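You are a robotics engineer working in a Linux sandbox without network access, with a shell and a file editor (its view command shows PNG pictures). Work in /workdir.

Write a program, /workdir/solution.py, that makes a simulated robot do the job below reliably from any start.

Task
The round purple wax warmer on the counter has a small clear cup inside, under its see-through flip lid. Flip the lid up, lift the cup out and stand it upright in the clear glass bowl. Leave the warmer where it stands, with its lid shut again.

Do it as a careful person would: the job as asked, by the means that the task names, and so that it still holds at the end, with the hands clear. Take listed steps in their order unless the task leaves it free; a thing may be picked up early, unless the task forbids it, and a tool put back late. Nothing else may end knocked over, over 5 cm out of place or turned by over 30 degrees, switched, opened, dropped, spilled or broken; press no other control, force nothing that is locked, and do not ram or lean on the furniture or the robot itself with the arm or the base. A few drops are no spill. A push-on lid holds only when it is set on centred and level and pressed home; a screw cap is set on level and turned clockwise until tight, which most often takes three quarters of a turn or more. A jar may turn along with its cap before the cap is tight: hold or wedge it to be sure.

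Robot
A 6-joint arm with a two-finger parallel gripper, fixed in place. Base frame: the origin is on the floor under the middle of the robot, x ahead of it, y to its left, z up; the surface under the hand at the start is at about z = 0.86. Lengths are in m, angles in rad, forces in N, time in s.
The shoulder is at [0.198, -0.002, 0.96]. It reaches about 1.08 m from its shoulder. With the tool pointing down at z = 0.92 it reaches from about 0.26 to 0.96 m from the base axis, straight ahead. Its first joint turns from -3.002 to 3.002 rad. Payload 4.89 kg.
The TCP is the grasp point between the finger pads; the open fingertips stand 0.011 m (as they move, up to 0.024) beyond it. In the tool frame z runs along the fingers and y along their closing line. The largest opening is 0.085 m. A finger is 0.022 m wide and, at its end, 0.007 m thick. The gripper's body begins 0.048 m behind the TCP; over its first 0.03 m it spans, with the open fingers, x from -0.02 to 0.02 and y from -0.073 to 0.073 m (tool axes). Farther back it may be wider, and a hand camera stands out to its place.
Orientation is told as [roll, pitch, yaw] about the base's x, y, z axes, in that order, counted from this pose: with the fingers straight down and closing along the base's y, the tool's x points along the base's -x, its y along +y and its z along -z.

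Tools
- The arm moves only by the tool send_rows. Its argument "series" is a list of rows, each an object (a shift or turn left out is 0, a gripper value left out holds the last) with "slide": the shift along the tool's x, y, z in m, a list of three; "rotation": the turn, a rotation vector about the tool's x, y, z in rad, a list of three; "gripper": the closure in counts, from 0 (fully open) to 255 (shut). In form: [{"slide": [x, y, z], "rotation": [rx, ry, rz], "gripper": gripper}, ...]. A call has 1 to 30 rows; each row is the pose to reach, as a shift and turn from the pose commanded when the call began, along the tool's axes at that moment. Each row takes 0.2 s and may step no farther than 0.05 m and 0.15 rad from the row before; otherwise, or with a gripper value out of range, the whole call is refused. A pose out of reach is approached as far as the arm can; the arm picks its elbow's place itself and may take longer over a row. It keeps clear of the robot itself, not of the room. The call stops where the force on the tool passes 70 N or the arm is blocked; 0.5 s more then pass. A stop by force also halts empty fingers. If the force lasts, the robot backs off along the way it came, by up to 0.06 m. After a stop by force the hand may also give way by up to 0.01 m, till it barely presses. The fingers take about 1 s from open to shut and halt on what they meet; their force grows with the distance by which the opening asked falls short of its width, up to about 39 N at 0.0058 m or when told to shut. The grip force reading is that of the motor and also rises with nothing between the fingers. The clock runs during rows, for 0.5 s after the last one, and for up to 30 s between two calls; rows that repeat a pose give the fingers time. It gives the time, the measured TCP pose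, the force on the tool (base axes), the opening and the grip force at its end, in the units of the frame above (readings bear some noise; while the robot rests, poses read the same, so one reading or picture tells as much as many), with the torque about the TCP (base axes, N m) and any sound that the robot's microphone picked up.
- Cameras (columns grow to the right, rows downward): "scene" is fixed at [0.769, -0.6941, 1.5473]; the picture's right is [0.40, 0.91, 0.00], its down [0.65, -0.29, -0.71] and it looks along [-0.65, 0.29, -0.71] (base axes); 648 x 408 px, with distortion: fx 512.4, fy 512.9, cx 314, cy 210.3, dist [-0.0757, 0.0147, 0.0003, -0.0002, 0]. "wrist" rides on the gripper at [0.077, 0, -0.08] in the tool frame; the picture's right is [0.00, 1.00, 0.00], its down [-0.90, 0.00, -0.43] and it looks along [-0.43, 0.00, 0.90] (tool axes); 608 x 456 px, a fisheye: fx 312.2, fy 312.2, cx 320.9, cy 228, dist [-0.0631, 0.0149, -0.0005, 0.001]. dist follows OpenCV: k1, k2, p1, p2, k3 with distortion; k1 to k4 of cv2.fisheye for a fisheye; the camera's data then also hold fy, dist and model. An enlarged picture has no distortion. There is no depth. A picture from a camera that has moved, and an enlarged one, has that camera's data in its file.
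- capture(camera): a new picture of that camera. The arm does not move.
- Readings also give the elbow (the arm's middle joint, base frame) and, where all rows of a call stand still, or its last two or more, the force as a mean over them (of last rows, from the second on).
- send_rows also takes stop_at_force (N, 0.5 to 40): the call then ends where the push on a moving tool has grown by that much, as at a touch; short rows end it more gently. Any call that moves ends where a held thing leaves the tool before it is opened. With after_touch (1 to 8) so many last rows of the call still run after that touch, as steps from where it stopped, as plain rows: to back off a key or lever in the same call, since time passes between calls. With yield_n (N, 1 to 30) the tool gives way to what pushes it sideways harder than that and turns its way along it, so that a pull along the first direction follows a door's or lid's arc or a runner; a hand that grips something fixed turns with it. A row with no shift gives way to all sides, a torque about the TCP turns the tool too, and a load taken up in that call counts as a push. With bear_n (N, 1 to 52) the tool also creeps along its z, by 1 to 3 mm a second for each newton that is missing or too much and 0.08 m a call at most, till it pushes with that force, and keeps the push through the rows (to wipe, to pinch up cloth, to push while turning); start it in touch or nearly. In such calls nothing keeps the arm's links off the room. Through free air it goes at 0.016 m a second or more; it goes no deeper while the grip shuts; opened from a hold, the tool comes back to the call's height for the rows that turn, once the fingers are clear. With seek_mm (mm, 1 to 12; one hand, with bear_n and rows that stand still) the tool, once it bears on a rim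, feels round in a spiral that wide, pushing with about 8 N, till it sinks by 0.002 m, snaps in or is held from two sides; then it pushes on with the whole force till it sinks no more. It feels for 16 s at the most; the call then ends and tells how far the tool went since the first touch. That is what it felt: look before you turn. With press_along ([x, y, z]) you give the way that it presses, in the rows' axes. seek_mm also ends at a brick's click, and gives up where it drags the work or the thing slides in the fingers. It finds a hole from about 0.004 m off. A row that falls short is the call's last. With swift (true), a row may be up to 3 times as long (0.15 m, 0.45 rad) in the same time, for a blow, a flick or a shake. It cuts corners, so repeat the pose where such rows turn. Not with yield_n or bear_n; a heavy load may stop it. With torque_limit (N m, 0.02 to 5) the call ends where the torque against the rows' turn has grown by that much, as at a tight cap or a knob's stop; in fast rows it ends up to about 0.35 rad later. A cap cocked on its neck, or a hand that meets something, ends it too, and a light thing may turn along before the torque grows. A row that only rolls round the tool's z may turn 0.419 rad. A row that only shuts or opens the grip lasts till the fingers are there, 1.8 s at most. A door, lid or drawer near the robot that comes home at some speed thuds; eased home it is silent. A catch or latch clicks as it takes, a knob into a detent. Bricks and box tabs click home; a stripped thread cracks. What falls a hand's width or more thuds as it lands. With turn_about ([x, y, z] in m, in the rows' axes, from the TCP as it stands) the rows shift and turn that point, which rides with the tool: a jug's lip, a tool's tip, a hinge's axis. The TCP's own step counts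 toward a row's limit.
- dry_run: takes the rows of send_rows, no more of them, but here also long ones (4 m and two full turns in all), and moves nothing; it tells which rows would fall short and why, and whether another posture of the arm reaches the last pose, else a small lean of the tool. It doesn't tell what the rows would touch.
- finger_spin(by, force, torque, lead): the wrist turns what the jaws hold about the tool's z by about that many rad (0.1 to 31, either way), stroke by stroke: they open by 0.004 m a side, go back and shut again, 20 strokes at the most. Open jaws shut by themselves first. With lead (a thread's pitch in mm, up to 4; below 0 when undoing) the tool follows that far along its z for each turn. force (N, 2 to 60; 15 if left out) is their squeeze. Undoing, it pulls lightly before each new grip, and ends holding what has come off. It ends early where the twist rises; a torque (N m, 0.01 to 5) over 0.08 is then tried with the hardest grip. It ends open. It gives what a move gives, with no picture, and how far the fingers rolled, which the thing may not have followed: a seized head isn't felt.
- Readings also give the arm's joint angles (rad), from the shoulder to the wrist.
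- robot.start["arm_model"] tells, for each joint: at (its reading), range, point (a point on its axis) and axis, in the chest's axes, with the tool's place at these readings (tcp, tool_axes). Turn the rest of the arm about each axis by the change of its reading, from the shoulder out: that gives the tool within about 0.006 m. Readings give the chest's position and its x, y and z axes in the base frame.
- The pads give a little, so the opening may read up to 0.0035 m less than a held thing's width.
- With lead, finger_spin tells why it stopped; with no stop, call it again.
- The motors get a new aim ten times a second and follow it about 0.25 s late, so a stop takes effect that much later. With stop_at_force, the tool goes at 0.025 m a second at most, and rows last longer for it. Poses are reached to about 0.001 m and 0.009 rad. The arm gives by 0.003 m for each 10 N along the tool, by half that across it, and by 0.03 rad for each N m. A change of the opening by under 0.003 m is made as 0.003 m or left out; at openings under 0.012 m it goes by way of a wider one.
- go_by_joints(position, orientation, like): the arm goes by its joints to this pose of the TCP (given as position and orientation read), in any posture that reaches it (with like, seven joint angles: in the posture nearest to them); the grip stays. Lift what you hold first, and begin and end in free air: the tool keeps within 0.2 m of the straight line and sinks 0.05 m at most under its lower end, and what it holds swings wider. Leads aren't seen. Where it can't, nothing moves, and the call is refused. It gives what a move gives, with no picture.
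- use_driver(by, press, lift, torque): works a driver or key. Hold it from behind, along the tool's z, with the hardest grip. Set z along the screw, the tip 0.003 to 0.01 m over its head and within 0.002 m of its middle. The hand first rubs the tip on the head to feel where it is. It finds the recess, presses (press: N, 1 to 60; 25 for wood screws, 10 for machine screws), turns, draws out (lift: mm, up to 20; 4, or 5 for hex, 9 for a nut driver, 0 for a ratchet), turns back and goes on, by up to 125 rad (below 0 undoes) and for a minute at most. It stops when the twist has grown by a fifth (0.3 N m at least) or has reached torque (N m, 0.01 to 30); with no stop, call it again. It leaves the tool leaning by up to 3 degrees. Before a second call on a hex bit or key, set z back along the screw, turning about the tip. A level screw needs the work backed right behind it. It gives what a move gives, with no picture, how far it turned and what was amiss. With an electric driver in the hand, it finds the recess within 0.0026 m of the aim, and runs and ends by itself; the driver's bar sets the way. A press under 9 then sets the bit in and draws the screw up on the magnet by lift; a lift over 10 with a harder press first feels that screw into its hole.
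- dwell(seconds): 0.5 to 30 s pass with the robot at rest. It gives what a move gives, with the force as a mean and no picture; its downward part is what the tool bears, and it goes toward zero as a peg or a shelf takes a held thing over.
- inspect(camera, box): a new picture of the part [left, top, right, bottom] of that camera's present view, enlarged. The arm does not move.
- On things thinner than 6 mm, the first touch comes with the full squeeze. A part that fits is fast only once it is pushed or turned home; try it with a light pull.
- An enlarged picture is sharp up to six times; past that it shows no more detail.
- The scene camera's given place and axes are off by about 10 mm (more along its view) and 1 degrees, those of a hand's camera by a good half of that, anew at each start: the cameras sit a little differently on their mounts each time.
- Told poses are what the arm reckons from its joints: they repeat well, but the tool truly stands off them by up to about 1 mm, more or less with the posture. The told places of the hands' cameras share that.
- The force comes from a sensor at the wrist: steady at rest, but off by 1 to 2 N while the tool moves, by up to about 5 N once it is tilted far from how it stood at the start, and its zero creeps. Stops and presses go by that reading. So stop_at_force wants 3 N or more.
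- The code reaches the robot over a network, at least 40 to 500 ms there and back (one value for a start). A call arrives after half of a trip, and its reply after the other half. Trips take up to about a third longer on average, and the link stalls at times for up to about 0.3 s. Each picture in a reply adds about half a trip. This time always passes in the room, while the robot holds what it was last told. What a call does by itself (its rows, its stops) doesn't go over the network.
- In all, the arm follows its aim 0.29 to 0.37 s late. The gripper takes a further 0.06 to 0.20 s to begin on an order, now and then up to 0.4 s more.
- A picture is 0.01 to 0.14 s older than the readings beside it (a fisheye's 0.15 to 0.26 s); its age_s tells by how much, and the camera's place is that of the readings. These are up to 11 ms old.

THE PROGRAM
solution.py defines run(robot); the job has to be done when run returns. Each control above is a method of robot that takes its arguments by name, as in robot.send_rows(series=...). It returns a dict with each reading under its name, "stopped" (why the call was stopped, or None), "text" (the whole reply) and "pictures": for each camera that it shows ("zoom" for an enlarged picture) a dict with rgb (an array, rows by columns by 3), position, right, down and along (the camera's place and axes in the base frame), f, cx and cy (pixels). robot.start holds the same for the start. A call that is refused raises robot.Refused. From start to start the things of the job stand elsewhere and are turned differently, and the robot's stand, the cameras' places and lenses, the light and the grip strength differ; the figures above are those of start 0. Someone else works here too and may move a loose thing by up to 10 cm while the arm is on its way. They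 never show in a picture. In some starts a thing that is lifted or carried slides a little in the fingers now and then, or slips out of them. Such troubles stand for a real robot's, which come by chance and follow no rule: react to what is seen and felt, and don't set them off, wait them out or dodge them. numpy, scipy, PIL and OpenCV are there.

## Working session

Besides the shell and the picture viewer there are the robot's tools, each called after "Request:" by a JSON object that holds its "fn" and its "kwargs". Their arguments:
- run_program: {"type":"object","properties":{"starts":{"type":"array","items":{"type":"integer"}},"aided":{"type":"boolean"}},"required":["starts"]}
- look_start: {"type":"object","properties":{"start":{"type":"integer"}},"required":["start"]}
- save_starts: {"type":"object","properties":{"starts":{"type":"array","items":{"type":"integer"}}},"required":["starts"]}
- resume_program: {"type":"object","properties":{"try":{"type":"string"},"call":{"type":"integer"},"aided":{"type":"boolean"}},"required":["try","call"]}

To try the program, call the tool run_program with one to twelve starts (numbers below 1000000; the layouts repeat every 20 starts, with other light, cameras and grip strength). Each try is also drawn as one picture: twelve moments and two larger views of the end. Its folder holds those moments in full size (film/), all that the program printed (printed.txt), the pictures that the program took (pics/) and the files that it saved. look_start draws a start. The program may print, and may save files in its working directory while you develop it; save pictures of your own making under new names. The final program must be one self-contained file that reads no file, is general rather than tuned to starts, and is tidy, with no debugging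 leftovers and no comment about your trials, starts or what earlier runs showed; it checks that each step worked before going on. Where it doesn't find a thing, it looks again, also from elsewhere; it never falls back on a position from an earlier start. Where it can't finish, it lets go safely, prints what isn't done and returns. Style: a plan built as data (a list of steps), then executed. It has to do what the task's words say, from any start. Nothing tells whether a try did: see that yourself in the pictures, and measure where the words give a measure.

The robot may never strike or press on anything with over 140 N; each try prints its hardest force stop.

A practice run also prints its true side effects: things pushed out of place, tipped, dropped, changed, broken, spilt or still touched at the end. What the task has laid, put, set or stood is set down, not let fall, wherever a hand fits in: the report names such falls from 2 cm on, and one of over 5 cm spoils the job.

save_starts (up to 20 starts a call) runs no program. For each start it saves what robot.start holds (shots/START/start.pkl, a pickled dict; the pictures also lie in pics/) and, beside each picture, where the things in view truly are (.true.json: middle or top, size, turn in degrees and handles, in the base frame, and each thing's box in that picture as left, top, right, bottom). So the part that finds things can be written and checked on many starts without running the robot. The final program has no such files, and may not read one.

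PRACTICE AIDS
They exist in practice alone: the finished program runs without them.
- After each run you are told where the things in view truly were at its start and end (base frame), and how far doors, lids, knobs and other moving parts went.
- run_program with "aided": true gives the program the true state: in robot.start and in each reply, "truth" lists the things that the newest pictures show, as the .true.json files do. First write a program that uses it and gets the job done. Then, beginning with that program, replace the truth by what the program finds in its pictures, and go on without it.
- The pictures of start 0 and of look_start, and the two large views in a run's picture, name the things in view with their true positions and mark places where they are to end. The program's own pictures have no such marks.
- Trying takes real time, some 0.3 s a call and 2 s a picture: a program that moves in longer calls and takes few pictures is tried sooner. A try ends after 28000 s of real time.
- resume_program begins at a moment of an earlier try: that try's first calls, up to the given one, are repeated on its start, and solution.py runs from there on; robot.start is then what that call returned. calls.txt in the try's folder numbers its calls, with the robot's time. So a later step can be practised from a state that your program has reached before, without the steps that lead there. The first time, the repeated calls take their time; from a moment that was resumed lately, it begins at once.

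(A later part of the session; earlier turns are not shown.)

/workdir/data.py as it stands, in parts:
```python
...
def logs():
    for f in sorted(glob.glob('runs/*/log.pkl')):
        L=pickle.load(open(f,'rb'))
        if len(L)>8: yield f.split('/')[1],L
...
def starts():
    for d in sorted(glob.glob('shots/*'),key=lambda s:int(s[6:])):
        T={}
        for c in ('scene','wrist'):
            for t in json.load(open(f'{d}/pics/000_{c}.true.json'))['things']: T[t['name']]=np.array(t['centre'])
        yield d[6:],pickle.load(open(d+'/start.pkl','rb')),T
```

```bash
cd /workdir; cat > p1.py <<'E'
import numpy as np, cv2
from scipy.optimize import least_squares
from scipy.spatial.transform import Rotation as Rot
UP=np.array([0,0,1.]); COUNTER=0.86
def flat(a):
    a=np.asarray(a,float); return np.stack([np.cos(a),np.sin(a),0*a],-1)
class Picture:
    def __init__(self,data,mount=np.zeros(6)):
        self.data=data; self.mount=mount
        rgb=cv2.GaussianBlur(data['rgb'].astype(np.float32),(0,0),0.8)
        r,g,b=cv2.split(np.log(rgb+6))
        self.light=(r+g+b)/3
        self.grey=b-r
        self.purple=np.minimum(r+b-2*g,2*(b-g+0.15))
    def place(self,mount=None):
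        m=self.mount if mount is None else mount
        A=np.column_stack([self.data[k] for k in('right','down','along')])
        return self.data['position']+A@m[:3],A@Rot.from_rotvec(m[3:]).as_matrix()
    def pixels(self,X):
        d=self.data; o,A=self.place(); x,y,z=np.moveaxis((X-o)@A,-1,0)
        r=np.hypot(x,y)+1e-9; t=np.arctan2(r,z); k=d['dist']
        if d['model']=='fisheye':
            s=t*np.polyval([k[3],k[2],k[1],k[0],1],t*t); ok=t<1.05
        else:
            s=np.tan(np.minimum(t,0.9)); s=s*np.polyval([k[4],k[1],k[0],1],s*s); ok=t<0.9
        return np.where(ok,d['cx']+d['f']*s*x/r,-9),d['cy']+d['fy']*s*y/r
    def sample(self,ch,X):
        u,v=self.pixels(X); sh=u.shape
        u,v=(q.reshape(-1,sh[-1]).astype(np.float32) for q in (u,v))
        return cv2.remap(ch,u,v,cv2.INTER_LINEAR,borderValue=np.nan).reshape(sh)
def grid(c,half,res,z):
    g=np.arange(-round(half/res),round(half/res)+1)*res
    return np.stack(np.broadcast_arrays(c[0]+g[None,:],c[1]+g[:,None],z),-1)
def purple_discs(pic,c,half,res=0.005):
    X=grid(c,half,res,0.96); v=pic.sample(pic.purple,X)
    v=np.nan_to_num(np.clip(v/0.1,0,1))*(np.nan_to_num(pic.sample(pic.light,X))>np.median(pic.light)-0.5)
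    r=np.linalg.norm(grid((0,0),0.12,res,0),axis=-1)
    k=(r<0.072)/np.sum(r<0.072)-0.7*((r>0.085)&(r<0.12))/np.sum((r>0.085)&(r<0.12))
    s=cv2.filter2D(v.astype(np.float32),-1,k.astype(np.float32),borderType=cv2.BORDER_CONSTANT)
    out=[]
    for _ in range(3):
        i=np.unravel_index(s.argmax(),s.shape); out.append((float(s[i]),X[i]))
        s[np.linalg.norm(X-X[i],axis=-1)<0.15]=-1
    return out
def outline(pic,c,z,r0,r1,sign):
    r=np.arange(r0,r1,0.0004); d=flat(np.linspace(0,2*np.pi,90,endpoint=False))
    v=pic.sample(pic.purple,np.array([c[0],c[1],z])+d[:,None]*r[:,None])
    v=np.clip(v,-0.15,0.25)
    k=np.arange(-10,11); k=sign*k*np.exp(-k*k/18.); k/=k.clip(0).sum()
    g=cv2.filter2D(np.nan_to_num(v),-1,k[None].astype(np.float32),borderType=cv2.BORDER_REPLICATE)
    i=g.argmax(1); ok=(g.max(1)>0.05)&~np.isnan(v).any(1)
    X=np.array([c[0],c[1],z])+d*r[i,None]
    o,A=pic.place()
    return (X[ok]-o)@A
def gaps(pic,rays,mount,c,profile):
    o,A=pic.place(mount); d=rays@A.T
    return np.max([r-np.linalg.norm(o[:2]+d[:,:2]*((z-o[2])/d[:,2:])-c[:2],axis=1) for r,z in profile],0)
E
python3 - <<'E'
from p1 import *; from data import *
print('scene')
for n,s,T in starts():
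    c=purple_discs(Picture(s['pictures']['scene']),(0,0),1.05,0.008)
    print(n,'%.2f %.2f e%.0f'%(c[0][0],c[1][0],1000*np.linalg.norm((c[0][1]-T['dose cup'])[:2])),end=' | ')
print()
S=[]
for n,L in logs():
    V=[e for e in L if e['tag']=='warmer']; C=tr(V[0],'dose cup'); obs=[]
    for e in V:
        p=Picture(e['pic']); s,c=purple_discs(p,C,0.15)[0]
        obs.append((p,outline(p,c,0.955,0.055,0.095,-1)))
    e=[e for e in L if e['tag']=='open'][0]; p=Picture(e['pic']); wl=[(p,outline(p,C,0.965,0.035,0.062,1))]
    e=[e for e in L if e['tag']=='well'][0]; p=Picture(e['pic']); wl+=[(p,outline(p,C,0.965,0.035,0.062,1))]
    S.append((n,C,obs,wl))
sig=np.array([.004]*3+[.008]*3)
def f(x,split=False):
    prof=[(x[0],x[1]),(x[2],x[3])]; out=[]
    for i,(n,C,obs,wl) in enumerate(S):
        m=x[6+6*i:12+6*i]
        out+=[np.concatenate([gaps(p,r,m,C,prof) for p,r in obs])/0.0007,np.concatenate([gaps(p,r,m,C,[(x[4],x[5])]) for p,r in wl])/0.0007,m/sig]
    return out if split else np.concatenate(out)
s=least_squares(f,np.r_[.072,.955,.078,.9,.049,.965,np.zeros(6*len(S))],loss='cauchy',x_scale=0.01,max_nfev=40)
print(s.x[:6].round(4)); o=f(s.x,True)
for i,(n,C,obs,wl) in enumerate(S): print(n,(s.x[6+6*i:12+6*i]*1000).round(1),len(o[3*i]),np.mean(abs(o[3*i])<2).round(2),np.mean(abs(o[3*i+1])<2).round(2))
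E
```

```text
scene
0 0.94 0.34 e4 | 1 0.96 0.35 e6 | 2 0.91 0.14 e14 | 3 0.95 0.78 e6 | 4 0.89 0.71 e9 | 5 0.91 0.39 e8 | 6 0.99 0.04 e28 | 7 0.91 0.76 e20 | 8 0.93 0.21 e11 | 9 0.96 0.35 e16 | 10 0.89 0.21 e32 | 11 0.95 0.38 e4 | 12 0.76 0.43 e37 | 13 0.80 0.69 e24 | 14 0.82 0.73 e8 | 15 0.95 0.38 e16 | 16 0.59 0.51 e15 | 17 0.97 0.19 e21 | 18 0.84 0.34 e21 | 19 0.96 0.38 e17 | 20 0.92 0.72 e15 | 21 0.96 0.72 e20 | 22 0.86 0.76 e35 | 23 0.87 0.71 e15 | 24 0.86 0.49 e14 | 25 0.92 0.75 e13 | 26 0.97 0.43 e16 | 27 0.97 0.09 e9 | 28 0.82 0.42 e18 | 29 0.96 0.32 e9 | 30 0.96 0.44 e6 | 31 0.96 0.43 e16 | 32 0.95 0.52 e4 | 33 0.71 0.39 e10 | 34 0.95 0.31 e30 | 35 0.77 0.76 e20 | 36 0.88 0.78 e6 | 37 0.99 0.13 e8 | 38 0.85 0.65 e13 | 39 0.98 0.02 e15 | 
[0.0696 0.9606 0.0759 0.9158 0.0487 0.9654]
008_start0 [-2.7  9.1  4.3 19.9 11.8 -1.7] 270 0.7 1.0
008_start3 [-1.2 -4.4  7.6  1.3 -2.2  0.5] 269 0.84 0.99
009_start1 [ 7.5  5.2 -1.2 -3.2  7.8  2. ] 265 0.69 1.0
009_start2 [-3.6 -1.6  1.7 -0.3 15.8  5.6] 268 0.83 0.98
009_start4 [-1.5 -3.5  5.9 -0.1  9.   3.3] 270 0.76 0.99
009_start5 [ 0.2 -1.9 -8.5 -2.7  2.6 42.7] 264 0.56 1.0
009_start6 [  0.7  -2.7   3.5 -17.7   2.6   3.8] 270 0.79 1.0
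009_start7 [  1.    3.8   3.1 -13.6   8.4   1.8] 270 0.85 1.0
009_start8 [ 0.6 -2.1 -2.9  1.6 13.2 -0.1] 270 0.75 1.0
```

```bash
cd /workdir; sed -i 's/self.purple=np.minimum(r+b-2\*g,2\*(b-g+0.15))/self.purple=np.minimum(r+b-2*g,b-r+0.4)/' p1.py; python3 - <<'E'
from p1 import *; from data import *
print([ '%.2f/%.2f'%(c[0][0],c[1][0]) for c in (purple_discs(Picture(s['pictures']['scene']),(0,0),1.05,0.008) for n,s,T in starts())])
ims=[]
for n,L in logs():
    if n not in('009_start5','009_start1'): continue
    V=[e for e in L if e['tag']=='warmer']; C=tr(V[0],'dose cup'); row=[]
    for e in V:
        p=Picture(e['pic']); s,c=purple_discs(p,C,0.15)[0]
        r=outline(p,c,0.955,0.055,0.095,-1); o,A=p.place(); u,v=p.pixels(o+r@A.T)
        a=e['pic']['rgb'].copy(); b=np.dstack([np.clip(p.purple*400+128,0,255).astype(np.uint8)]*3)
        for x,y in zip(u,v): a[int(round(y)),int(round(x))]=(0,255,0)
        row+=[a[40:310,170:470],b[40:310,170:470]]
    ims.append(np.hstack(row))
cv2.imwrite('m.png',np.vstack(ims)[:,:,::-1])
E
```

```text
['0.94/0.33', '0.96/0.34', '0.91/0.14', '0.94/0.78', '0.88/0.71', '0.90/0.26', '0.99/0.05', '0.92/0.75', '0.93/0.21', '0.96/0.31', '0.90/0.22', '0.95/0.35', '0.77/0.43', '0.80/0.69', '0.83/0.73', '0.95/0.23', '0.59/0.51', '0.97/0.13', '0.84/0.17', '0.96/0.38', '0.92/0.72', '0.96/0.72', '0.85/0.76', '0.79/0.71', '0.86/0.49', '0.92/0.75', '0.97/0.45', '0.97/0.09', '0.82/0.42', '0.95/0.32', '0.98/0.44', '0.96/0.43', '0.95/0.52', '0.71/0.39', '0.93/0.31', '0.78/0.76', '0.88/0.78', '0.99/0.11', '0.85/0.65', '0.95/0.02']
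```

View /workdir/m.png

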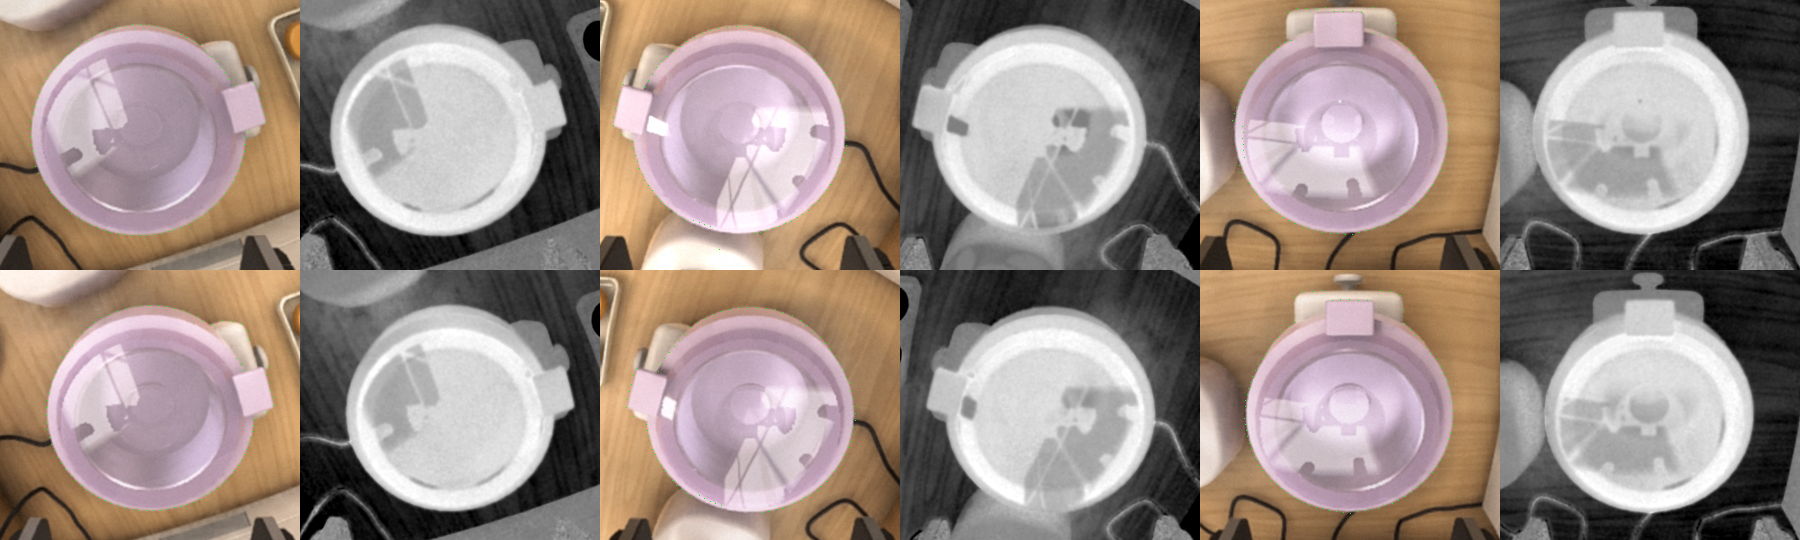

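```bash
cd /workdir; cat > fit1.py <<'E'
from p1 import *; from data import *
S=[]
for n,L in logs():
    V=[e for e in L if e['tag']=='warmer']; C=tr(V[0],'dose cup'); obs=[]
    for e in V:
        p=Picture(e['pic']); s,c=purple_discs(p,C,0.15)[0]
        obs.append((p,outline(p,c,0.955,0.055,0.095,-1)))
    wl=[]
    for t in('open','well'):
        e=[e for e in L if e['tag']==t][0]; p=Picture(e['pic']); wl+=[(p,outline(p,C,0.965,0.035,0.062,1))]
    S.append((n,C,obs,wl))
sig=np.array([.004]*3+[.008]*3)
def f(x,split=False):
    prof=[(x[0],x[1]),(x[2],x[3])]; out=[]
    for i,(n,C,obs,wl) in enumerate(S):
        m=x[6+6*i:12+6*i]
        out+=[np.concatenate([gaps(p,r,m,C,prof) for p,r in obs])/0.0007,np.concatenate([gaps(p,r,m,C,[(x[4],x[5])]) for p,r in wl])/0.0007,m/sig]
    return out if split else np.concatenate(out)
x=np.r_[.072,.955,.078,.9,.049,.965,np.zeros(6*len(S))]
for it in range(6):
    o=f(x,True); W=np.concatenate([np.ones(6)*2 if k%3==2 else 1/(1+(q/(8/2**min(it,2)))**2) for k,q in enumerate(o)])
    x=least_squares(lambda x:f(x)*W,x,x_scale=0.01,max_nfev=6).x
print(x[:6].round(4)); o=f(x,True)
im=np.full((600,1620,3),255,np.uint8)
for i,(n,C,obs,wl) in enumerate(S):
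    print(n,(x[6+6*i:12+6*i]*1000).round(1),len(o[3*i]),np.mean(abs(o[3*i])<2).round(2),np.mean(abs(o[3*i+1])<2).round(2))
    for k,(p,r) in enumerate(obs):
        m=x[6+6*i:12+6*i]; oo,A=p.place(m); d=r@A.T; X=oo[:2]+d[:,:2]*((.955-oo[2])/d[:,2:])-C[:2]
        g=gaps(p,r,m,C,[(x[0],x[1]),(x[2],x[3])])
        for a,gg in zip(np.degrees(np.arctan2(X[:,1],X[:,0]))%360,g): cv2.circle(im,(int(k*540+a*1.5),int(300+gg*40000)),2,(i*28,0,255-i*28),-1)
for k in range(-7,8): cv2.line(im,(0,300+40*k),(1620,300+40*k),(200,200,200))
cv2.imwrite('m.png',im)
E
python3 fit1.py
```

```text
[0.07   0.9607 0.0771 0.9104 0.0488 0.9658]
008_start0 [-2.2  8.4  3.4 15.3  8.8  1.6] 270 0.74 1.0
008_start3 [-1.2 -3.9  6.9  2.6 -1.9 -0.7] 269 0.85 0.99
009_start1 [ 7.7  5.5 -1.9 -2.6  6.5  1.2] 265 0.69 1.0
009_start2 [-2.9 -1.   0.8  1.8 12.5  4.2] 268 0.84 0.98
009_start4 [-0.9 -3.3  5.3  0.4  5.6  2. ] 270 0.76 1.0
009_start5 [ 0.2 -2.  -9.3 -5.2  8.   3.2] 263 0.62 1.0
009_start6 [  0.7  -1.7   2.9 -13.6   3.1   1.9] 270 0.77 1.0
009_start7 [  1.4   4.5   2.4 -10.8   6.4   1.5] 270 0.86 1.0
009_start8 [ 1.1 -1.6 -3.9  2.7 10.2  2. ] 270 0.77 1.0
```

View /workdir/m.png

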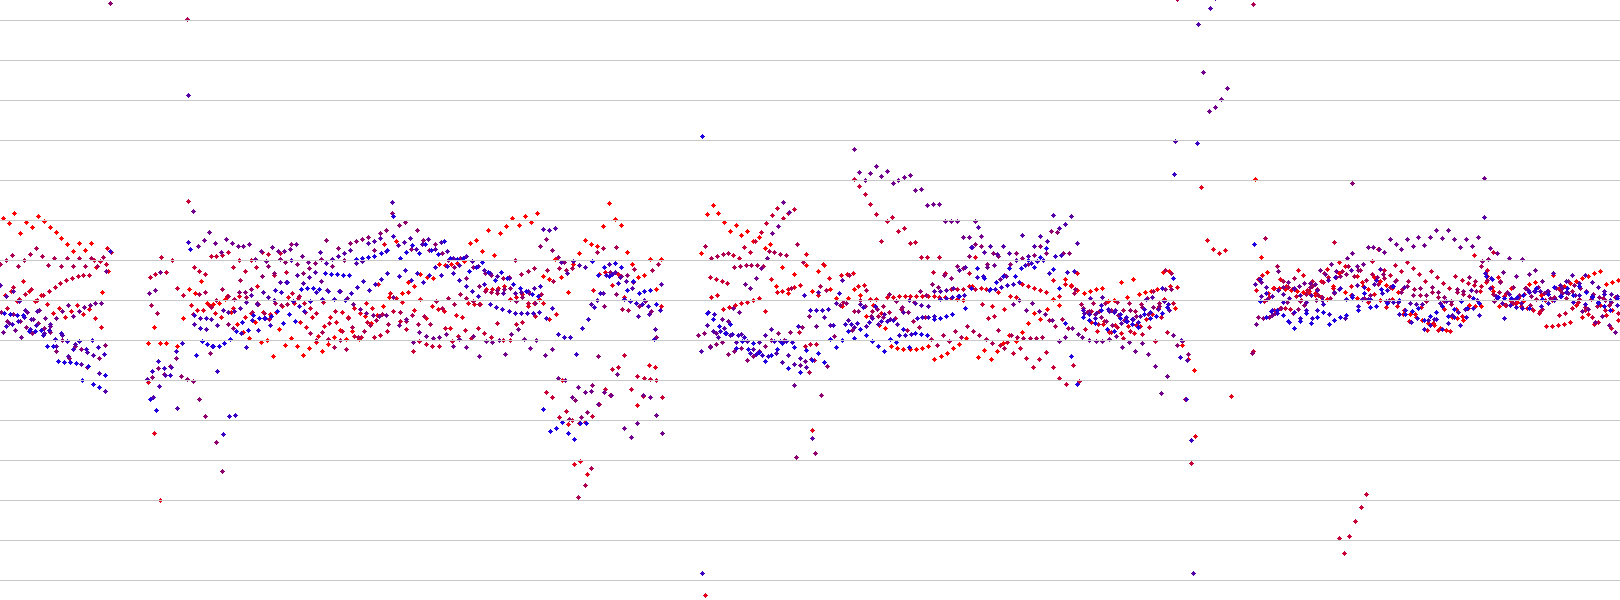

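```bash
cd /workdir; cat > fit2.py <<'E'
from p1 import *; from data import *
BODY=[(0.070,0.9605),(0.077,0.911)]; WELL=[(0.0488,0.9655)]
sig=np.array([.004]*3+[.008]*3)
def fit(obs,c):
    x=np.r_[c[:2],np.zeros(6)]
    res=lambda x: np.concatenate([gaps(p,r,x[2:],x[:2],prof) for p,r,prof in obs])
    for sc in (0.01,0.004,0.002,0.002):
        w=1/(1+(res(x)/sc)**2)/0.003
        x=least_squares(lambda x:np.r_[res(x)*w,x[2:]/sig],x,x_scale=0.01,max_nfev=8).x
    return x,np.mean(abs(res(x))<0.002)
for n,L in logs():
    V=[e for e in L if e['tag']=='warmer']; C=tr(V[0],'dose cup'); obs=[]
    for e in V:
        p=Picture(e['pic']); s,c=purple_discs(p,C,0.15)[0]
        obs.append((p,outline(p,c,0.955,0.055,0.095,-1),BODY))
    x,q=fit(obs,c)
    for p,_,_ in obs: p.mount=x[2:]
    a=np.radians(np.arange(360.)); X=np.r_[x[:2],0.971]+flat(a)[:,None]*np.linspace(0.078,0.084,5)[:,None]
    v=np.min([p.sample(p.purple,X).mean(1) for p,_,_ in obs],0)
    w=np.clip((v-0.04)/0.04,0,1); z=(w*np.exp(1j*a)).sum()
    for t in('open','well'):
        e=[e for e in L if e['tag']==t][0]; p=Picture(e['pic']); obs+=[(p,outline(p,C,0.965,0.035,0.062,1),WELL)]
    y,q2=fit(obs,c)
    print(n,((x[:2]-C[:2])*1000).round(1),(x[2:]*1000).round(1),round(q,2),'tab %.1f w%.1f'%(np.degrees(np.angle(z)),abs(z)),((y[:2]-C[:2])*1000).round(1),round(q2,2))
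E
python3 fit2.py
```

```text
008_start0 [0.9 1.2] [ 0.5  3.1  3.2 -3.3  0.5  0.1] 0.9 tab 0.0 w0.0 [1.  1.3] 0.94
008_start3 [-0.1 -0. ] [-1.3 -3.9  6.8  3.1 -1.3 -0.3] 0.87 tab 0.0 w0.0 [-0.1  0. ] 0.92
009_start1 [-1.8  0.5] [ 6.7  4.2 -2.1 -3.7  6.4  1.3] 0.86 tab 0.0 w0.0 [-1.6  0.6] 0.92
009_start2 [0.2 0.9] [ 0.  -2.   1.1  0.6  0.8  0.4] 0.84 tab 0.0 w0.0 [0.3 0.9] 0.91
009_start4 [ 0.6 -1.3] [ 0.8 -2.4  5.6  1.6  1.   0.3] 0.88 tab 0.0 w0.0 [ 0.6 -1.2] 0.92
009_start5 [-2.1 -0.6] [ 0.4 -1.  -8.2  1.4  1.3  0.5] 0.86 tab 0.0 w0.0 [-1.9 -0.5] 0.92
009_start6 [ 0.7 -1.1] [ 1.8  1.2  3.9 -3.3  1.1  0. ] 0.9 tab 0.0 w0.0 [ 0.7 -1.2] 0.94
009_start7 [ 0.4 -0.6] [ 2.6  6.2  2.2 -4.7  2.6  0.6] 0.89 tab 0.0 w0.0 [ 0.4 -0.6] 0.93
009_start8 [ 0.9 -0.9] [ 3.5 -1.3 -4.   1.8  3.4  0.7] 0.84 tab 0.0 w0.0 [ 1.  -0.9] 0.9
```

```bash
cd /workdir; cat >> fit2.py <<'E'
print(np.array([p.sample(p.purple,X).mean(1)[70:112:3] for p,_,_ in obs]).round(2))
E
python3 fit2.py | tail -9
```

```text
   0.01 -0.09]
 [-0.07 -0.02 -0.01  0.01  0.03 -0.01 -0.03 -0.   -0.02  0.01 -0.09 -0.21
  -0.21 -0.23]
 [ 0.02  0.01 -0.    0.    0.08  0.06  0.06  0.05  0.05  0.08  0.05  0.02
   0.02  0.03]
 [-0.18 -0.05 -0.06 -0.1  -0.1  -0.13 -0.07  0.    0.01 -0.1  -0.09 -0.06
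  -0.02  0.02]
 [-0.25 -0.24 -0.23 -0.22 -0.21 -0.2  -0.11 -0.09 -0.09 -0.15 -0.2  -0.2
  -0.19 -0.2 ]]
```

```bash
cd /workdir; cat > fit3.py <<'E'
exec(open('fit2.py').read().split('for n,L in logs')[0])
ims=[]
for n,L in logs():
    if n not in('008_start3','009_start7'): continue
    V=[e for e in L if e['tag']=='warmer']; C=tr(V[0],'dose cup'); obs=[]
    for e in V:
        p=Picture(e['pic']); s,c=purple_discs(p,C,0.15)[0]
        obs.append((p,outline(p,c,0.955,0.055,0.095,-1),BODY))
    x,q=fit(obs,c); row=[]
    def rect(e,c,half,res,z):
        p=Picture(e['pic'],x[2:]); u,v=p.pixels(grid(c,half,res,z)[::-1])
        im=cv2.remap(e['pic']['rgb'],u.astype(np.float32),v.astype(np.float32),cv2.INTER_CUBIC); n=len(im)
        for k in range(0,n,round(0.01/res)): cv2.line(im,(k,n//2-3),(k,n//2+3),(255,255,0));cv2.line(im,(n//2-3,k),(n//2+3,k),(255,255,0))
        return im
    for e in V[::2]: row.append(rect(e,x[:2]+[0,0.07],0.03,0.03/160,0.973))
    e=[e for e in L if e['tag']=='well'][0]
    row+=[rect(e,x[:2],0.03,0.03/160,0.954),rect(e,x[:2],0.03,0.03/160,0.914)]
    e=[e for e in L if e['tag']=='bowl'][0]; B=tr(e,'glass blending bowl')
    row+=[rect(e,B,0.08,0.08/160,0.911),rect(e,B,0.08,0.08/160,0.865)]
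    ims.append(np.hstack(row))
cv2.imwrite('m.png',np.vstack(ims)[:,:,::-1])
E
python3 fit3.py
```

```text
(no output)
```

View /workdir/m.png

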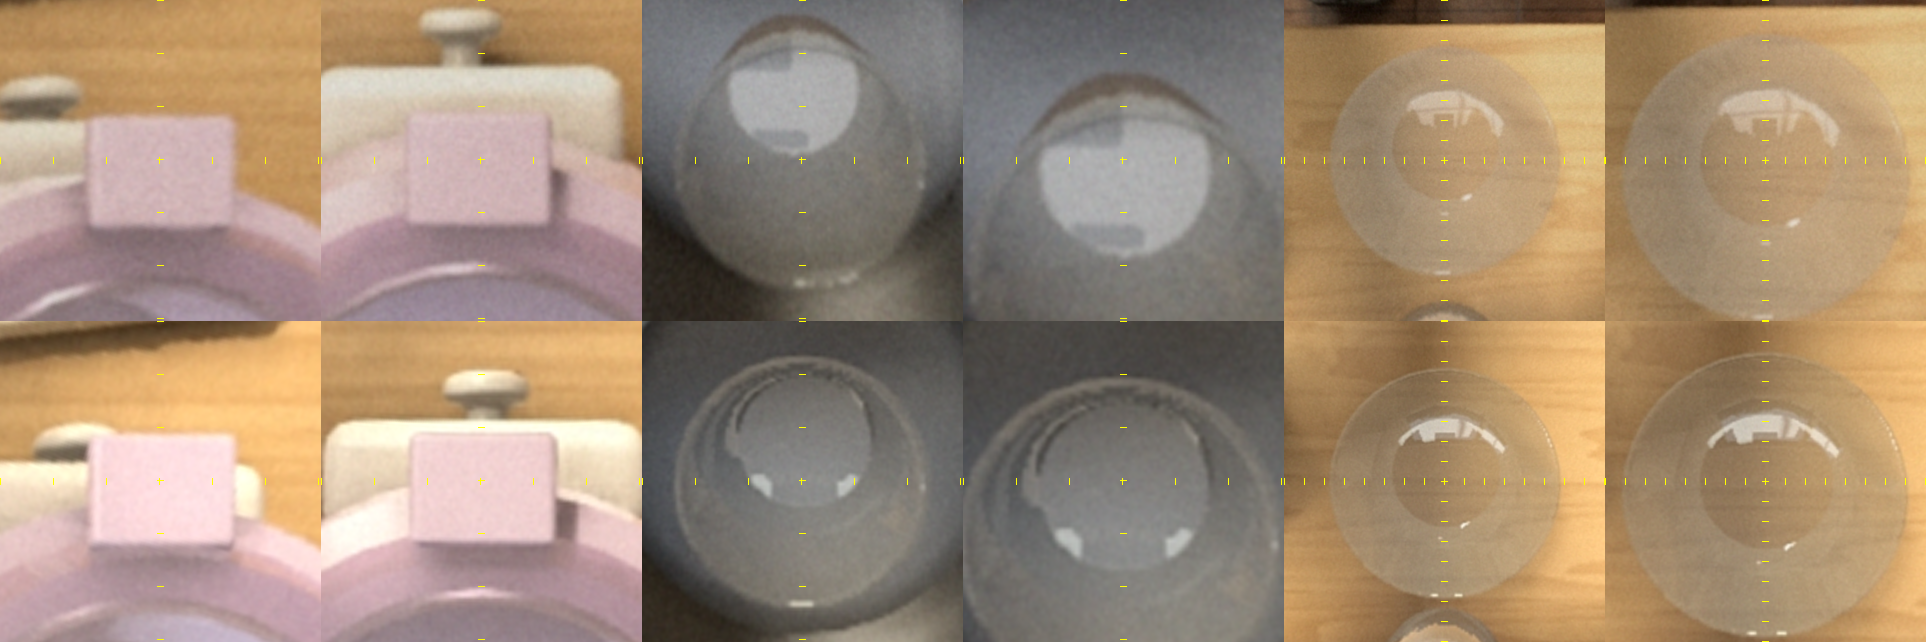

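```bash
cd /workdir; cat > fit4.py <<'E'
exec(open('fit2.py').read().split('for n,L in logs')[0])
import time
def circle_map(pic,c,half,res,radius,z,floor=0.004):
    n=int(radius/res)+4; X=grid(c,round(half/res)*res+n*res,res,z)
    T=0; E=0; G=[]
    for ch,w in ((pic.light,1),(pic.grey,1)):
        v=cv2.GaussianBlur(pic.sample(ch,X),(0,0),0.8)
        gy,gx=np.gradient(v); g=np.nan_to_num(gx+1j*gy)*w; T=T+g*g; E=E+abs(g)**2; G.append(g)
    sm=lambda a: cv2.GaussianBlur(a.astype(np.float32),(0,0),0.8)
    den=sm(E)+floor**2
    k=grid((0,0),n*res,res,0); r=np.linalg.norm(k,axis=-1); a=np.arctan2(k[...,1],k[...,0])
    ring=np.exp(-0.5*((r-radius)/res/0.7)**2); ring/=ring.sum()
    f=lambda im,kk: cv2.filter2D(im.astype(np.float32),-1,(ring*kk).astype(np.float32))[n:-n,n:-n]
    s=f(sm(T.real)/den,np.cos(2*a))+f(sm(T.imag)/den,np.sin(2*a))
    u=G[1]/np.sqrt(abs(G[1])**2+(2*floor)**2)
    t=-f(u.real,np.cos(a))-f(u.imag,np.sin(a))
    return s,t,X[n:-n,n:-n]
def peaks(s,X,sep):
    s=s.copy(); i=np.unravel_index(s.argmax(),s.shape); a=(s[i],X[i]); s[np.linalg.norm(X-X[i],axis=-1)<sep]=-1
    return a[0],a[1],s.max()
def cup(p,c,half,z):
    a,_,X=circle_map(p,c,half,0.0006,0.0232,z+0.04); b,_,_=circle_map(p,c,half,0.0006,0.016,z+0.002)
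    return peaks(0.6*a+0.4*b,X,0.005)
def bowl(p,c,half):
    a,t,X=circle_map(p,c,half,0.0015,0.057,0.911)
    return peaks((a+t)/2,X,0.03)
if __name__=='__main__':
  for n,L in logs():
    V=[e for e in L if e['tag']=='warmer']; C=tr(V[0],'dose cup'); obs=[]
    for e in V:
        p=Picture(e['pic']); s,c=purple_discs(p,C,0.15)[0]
        obs.append((p,outline(p,c,0.955,0.055,0.095,-1),BODY))
    x,q=fit(obs,c); D={e['tag']:e for e in L}; P=lambda t:Picture(D[t]['pic'],x[2:])
    B=tr(D['bowl'],'glass blending bowl'); K=tr(D['placed'],'dose cup')
    fm=lambda r,T:'%.2f/%.2f(%.0f)'%(r[0],r[2],np.linalg.norm((r[1]-T)[:2])*1000)
    t0=time.time()
    print(n,'cup',*[fm(cup(P(t),C,0.026,0.914),C) for t in('open','well','above')],'inbowl',fm(cup(P('placed'),B,0.03,0.865),K),'none',fm(cup(P('bowl'),B,0.03,0.865),K)[:4],
      'bowl',*[fm(bowl(P(t),B,0.3),B) for t in('survey','front','bowl','bowl2','placed')],'%.1f'%(time.time()-t0))
E
python3 fit4.py
```

```text
008_start0 cup 0.79/0.63(2) 0.86/0.58(1) 0.71/0.40(4) inbowl 0.80/0.48(1) none 0.31 bowl 0.94/0.53(2) 0.65/0.46(269) 0.94/0.83(2) 0.72/0.61(3) 0.94/0.52(2) 0.6
008_start3 cup 0.78/0.51(1) 0.77/0.46(1) 0.77/0.34(1) inbowl 0.69/0.41(1) none 0.30 bowl 0.95/0.55(3) 0.63/0.47(4) 0.93/0.54(0) 0.75/0.66(0) 0.94/0.45(0) 0.6
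009_start1 cup 0.44/0.42(8) 0.58/0.43(2) 0.51/0.39(2) inbowl 0.70/0.43(1) none 0.27 bowl 0.83/0.57(2) 0.87/0.56(2) 0.90/0.63(2) 0.67/0.46(2) 0.89/0.47(2) 0.5
009_start2 cup 0.44/0.43(4) 0.43/0.36(0) 0.49/0.39(1) inbowl 0.73/0.46(1) none 0.26 bowl 0.64/0.61(0) 0.59/0.48(305) 0.78/0.61(156) 0.59/0.59(223) 0.59/0.43(2) 0.6
009_start4 cup 0.67/0.51(2) 0.45/0.38(2) 0.55/0.42(1) inbowl 0.65/0.40(1) none 0.24 bowl 0.90/0.55(2) 0.70/0.44(5) 0.93/0.53(2) 0.67/0.54(2) 0.89/0.50(2) 0.5
009_start5 cup 0.45/0.40(4) 0.55/0.47(2) 0.58/0.44(1) inbowl 0.72/0.45(1) none 0.24 bowl 0.80/0.59(2) 0.77/0.52(2) 0.84/0.61(2) 0.65/0.51(2) 0.88/0.48(2) 0.5
009_start6 cup 0.79/0.54(3) 0.73/0.54(4) 0.63/0.42(1) inbowl 0.55/0.39(2) none 0.31 bowl 0.93/0.54(3) 0.59/0.53(8) 0.94/0.59(2) 0.69/0.47(2) 0.92/0.45(2) 0.5
009_start7 cup 0.83/0.56(2) 0.83/0.56(1) 0.74/0.41(1) inbowl 0.77/0.38(2) none 0.31 bowl 0.91/0.55(2) 0.88/0.68(2) 0.93/0.67(0) 0.75/0.52(0) 0.94/0.47(0) 0.5
009_start8 cup 0.74/0.46(2) 0.70/0.53(1) 0.69/0.36(1) inbowl 0.72/0.47(4) none 0.27 bowl 0.96/0.53(2) 0.93/0.57(3) 0.97/0.72(2) 0.74/0.60(2) 0.96/0.50(2) 0.5
```

```bash
cd /workdir && ls -la && cat aided.py
```

```text
total 17972
drwxr-xr-x  6 agent agent    4096 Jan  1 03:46 .
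drwxr-xr-x 22 root  root     4096 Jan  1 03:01 ..
-rw-r--r--  1 agent agent    6446 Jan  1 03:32 aided.py
-rw-r--r--  1 agent agent    2188 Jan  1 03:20 base.py
-rw-r--r--  1 agent agent    1042 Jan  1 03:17 cam.py
-rw-r--r--  1 agent agent     588 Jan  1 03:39 data.py
-rw-r--r--  1 agent agent     982 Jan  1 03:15 e1.py
-rw-r--r--  1 agent agent     227 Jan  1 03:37 e2.py
-rw-r--r--  1 agent agent    1724 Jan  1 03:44 fit1.py
-rw-r--r--  1 agent agent    1395 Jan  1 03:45 fit2.py
-rw-r--r--  1 agent agent    1165 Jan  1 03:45 fit3.py
-rw-r--r--  1 agent agent    2164 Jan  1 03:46 fit4.py
-rw-r--r--  1 agent agent     834 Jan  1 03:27 kin.py
-rw-r--r--  1 agent agent 1260289 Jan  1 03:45 m.png
-rw-r--r--  1 agent agent 4284161 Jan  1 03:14 m_scene0.png
-rw-r--r--  1 agent agent 4379253 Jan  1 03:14 m_scene1.png
-rw-r--r--  1 agent agent 4276750 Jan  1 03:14 m_wrist0.png
-rw-r--r--  1 agent agent 4102361 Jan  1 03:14 m_wrist1.png
-rw-r--r--  1 agent agent     426 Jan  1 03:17 mont.py
-rw-r--r--  1 agent agent    2916 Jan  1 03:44 p1.py
drwxr-xr-x  2 agent agent    4096 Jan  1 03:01 pics
drwxr-xr-x 21 agent agent    4096 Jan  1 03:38 runs
drwxr-xr-x 42 agent agent    4096 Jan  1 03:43 shots
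-rw-r--r--  1 agent agent    2415 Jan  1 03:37 solution.py
drwxr-xr-x  3 agent agent    4096 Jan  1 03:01 start0
-rw-r--r--  1 agent agent     652 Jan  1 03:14 tab.py
import numpy as np, cv2, pickle, json
from scipy.spatial.transform import Rotation as Rot
UP=np.array([0,0,1.]); DOWN=np.diag([-1.,1.,-1.])
def rot_of(o): return Rot.from_euler('xyz',o).as_matrix()@DOWN
def tool(heading,lean=0.0):
    return Rot.from_euler('z',heading-np.pi).as_matrix()@DOWN@Rot.from_euler('y',-lean).as_matrix()
def truth(r,name):
    for t in r.get('truth',[]):
        if t['name']==name: return t
def stretch(p,R):
    w=p-0.242*R[:,2]-[0.06,0,0.96]
    a=np.arctan2(w[1],w[0])-np.arcsin(0.127/np.hypot(w[0],w[1]))
    out=np.array([np.cos(a),np.sin(a),0]); side=np.cross(UP,out)
    link=np.cross(R[:,2],side); link/=np.linalg.norm(link)
    v=w-0.1*link
    return np.hypot(v@out,v[2])
def reachable(p,R,pivot):
    axis=np.cross(p-[0.06,0,p[2]],UP); axis/=np.linalg.norm(axis)
    for t in np.arange(0,0.8,0.02):
        Q=Rot.from_rotvec(axis*t).as_matrix()
        q=pivot+Q@(p-pivot)
        if stretch(q,Q@R)<0.805: break
    return q,Q@R
class Arm:
    def __init__(s,robot):
        s.r=robot; s.last=robot.start; s.n=0; s.seen={}; s.log=[]
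    @property
    def p(s): return np.array(s.last['position'],float)
    @property
    def R(s): return rot_of(s.last['orientation'])
    def note(s,r):
        for t in r.get('truth',[]):
            c=np.array(t['centre']); n=t['name']
            if n in('glass blending bowl','wax warmer','tumbler','wax puck dish'):
                if n in s.seen and np.linalg.norm(c-s.seen[n])>0.0025: print('  MOVED',n,s.seen[n],c,'t',s.last['clock'],'tcp',s.p)
                s.seen[n]=c
        if r['stopped'] and 'as was asked' not in r['stopped']: print('  stop',r['stopped'],s.p)
        for l in r['text'].split('\n'):
            if 'thud' in l or 'click' in l or 'sound' in l or 'heard' in l: print('  SOUND',l)
    def path(s,poses,grip=None,step=0.04,turn=0.12,hold=0,**kw):
        out=[];p,R=s.p,s.R
        for q,Q in poses:
            q=np.array(q,float); Q=R if Q is None else Q
            rv=Rot.from_matrix(R.T@Q).as_rotvec()
            n=max(1,int(np.ceil(max(np.linalg.norm(q-p)/step,np.linalg.norm(rv)/turn))))
            for k in range(1,n+1): out.append((p+(q-p)*k/n,R@Rot.from_rotvec(rv*k/n).as_matrix()))
            p,R=q,Q
        out+=[out[-1]]*hold
        for i in range(0,len(out),30):
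            rows=[dict(slide=(s.R.T@(q-s.p)).tolist(),rotation=Rot.from_matrix(s.R.T@Q).as_rotvec().tolist()) for q,Q in out[i:i+30]]
            if grip is not None: rows[0]['gripper']=int(grip)
            s.last=s.r.send_rows(series=rows,**kw); s.note(s.last)
            if s.last['stopped']: break
        return s.last
    def go(s,p,R=None,**kw): return s.path([(p,R)],**kw)
    def grip(s,g):
        s.last=s.r.send_rows(series=[dict(gripper=int(g))]); s.note(s.last); return s.last
    def pic(s,tag,cam='wrist'):
        r=s.r.capture(camera=cam); s.note(r)
        s.log.append(dict(tag=tag,pic=r['pictures'][cam],p=s.p,R=s.R,opening=s.last['opening'],truth=r.get('truth')))
        return r
    def show(s,tag):
        r=s.last; c=truth(r,'dose cup') or {}
        if tag in ('lifted','front','over','over2','set','shut'): print(tag,r['clock'],r['position'][2],r['opening'],r['finger_force'],(np.array(c.get('centre',[0,0,0]))-s.p).round(3),c.get('tilt'))
        if 0: print(tag,r['clock'],r['position'],'F',r['force'],r['opening'],r['finger_force'],'lid',(truth(r,'wax warmer lid') or {}).get('now'),'cup',c.get('centre'),c.get('tilt'))
def view(target,heading,dist):
    R=tool(heading); d=R@np.array([-0.30,0,0.954])
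    return reachable(target-dist*d-R@[0.077,0,-0.08],R,target)
def run(robot):
    a=Arm(robot); a.note(robot.start)
    try: job(a,robot)
    finally: pickle.dump(a.log,open('log.pkl','wb'))
def job(a,robot):
    C=np.array(truth(robot.start,'dose cup')['centre']); C[2]=0.86
    B=np.array(truth(robot.start,'glass blending bowl')['centre'])
    F=np.array([0,1.,0]); h=np.pi/2
    p=a.p; p[2]=max(p[2],1.15)
    way=[(p,a.R)]
    if p[0]>0.4: way.append((np.array([0.35,-0.3,1.15]),a.R))
    way.append((C+0.22*F+[-0.1,0,0.29],tool(h)))
    a.path(way,hold=1); a.pic('survey')
    top=C+0.095*UP
    for k,dh in enumerate((1.2,-1.2,0)):
        a.go(*view(top,h+dh,0.2),hold=1); r=a.pic('warmer')
    C=np.array(truth(r,'dose cup')['centre']); C[2]=0.86
    H=C-0.066*F+0.107*UP
    def arc(deg,r,off=0):
        t=np.radians(deg); return H+F*(np.cos(t)*r-np.sin(t)*off)+UP*(np.sin(t)*r+np.cos(t)*off)
    R=tool(h,0.9); hook=R@[-0.011,0,0.024]
    a.path([(arc(0,0.17,0.05)-hook,R),(arc(0,0.17,-0.012)-hook,R)],grip=255,hold=1)
    a.go(arc(0,0.143,-0.012)-hook,R,stop_at_force=4); a.show('in')
    a.path([(arc(d,0.143)-hook,R) for d in np.linspace(0,102,26)]); a.show('open')
    a.path([(a.p+0.05*F,R),view(top,h,0.2)],grip=0,hold=1); a.pic('open')
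    a.go(*view(top,h,0.15),hold=1); r=a.pic('well')
    K=np.array(truth(r,'dose cup')['centre'])
    R=tool(h)
    a.go([K[0],K[1],0.99],R,grip=87,hold=1); a.pic('above')
    a.go([K[0],K[1],0.956],R,stop_at_force=4); a.show('down')
    for g in (110,120,130): a.grip(g); a.show(g)
    
    q=np.array([K[0],K[1],1.025])
    a.path([([K[0],K[1],0.99],R),reachable(q,R,q)],step=0.015,hold=1); a.show('lifted'); a.pic('lifted')
    a.go(q+0.14*F,R,step=0.025,hold=1); a.show('front'); a.pic('front')
    B=a.seen['glass blending bowl']
    a.go([B[0],B[1]-0.045,1.025],R,step=0.025,hold=1); a.show('over'); a.pic('bowl')
    B=a.seen['glass blending bowl']
    a.go([B[0],B[1],0.975],R,step=0.025,hold=1); a.show('over2'); a.pic('bowl2')
    a.go([B[0],B[1],0.925],R,step=0.015)
    a.go([B[0],B[1],0.90],R,stop_at_force=3); a.show('set')
    a.grip(95); a.show('let go')
    a.go([B[0],B[1],0.97],R,step=0.015); a.show('left')
    a.go(*view(np.array([B[0],B[1],0.9]),h,0.17),grip=0,hold=1); a.pic('placed')
    R=tool(h,0.72); heel=R@[0.011,0,0.024]
    def shut(deg,lift=0):
        t=np.radians(deg); u=F*np.cos(t)+UP*np.sin(t)
        d=R[:,2] if t+0.72>np.pi/2 else -u
        return arc(deg,0.152,0.006)+0.014*d-heel
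    a.path([([B[0],B[1],1.1],tool(h)),(C+0.1*F+0.28*UP,R),(shut(109)+0.025*UP,R)],grip=255)
    a.go(shut(109),R,stop_at_force=4); a.show('behind')
    a.path([(shut(d),R) for d in np.linspace(105,60,13)]); a.show('60')
    a.path([(shut(d),R) for d in np.linspace(56,3,14)]); a.show('6')
    a.go(shut(-2.5),R,step=0.0008,stop_at_force=4); a.show('shut')
    a.path([(a.p+0.04*UP,R),view(top,h,0.2)],grip=0,hold=1); a.pic('shut'); a.show('end')
```

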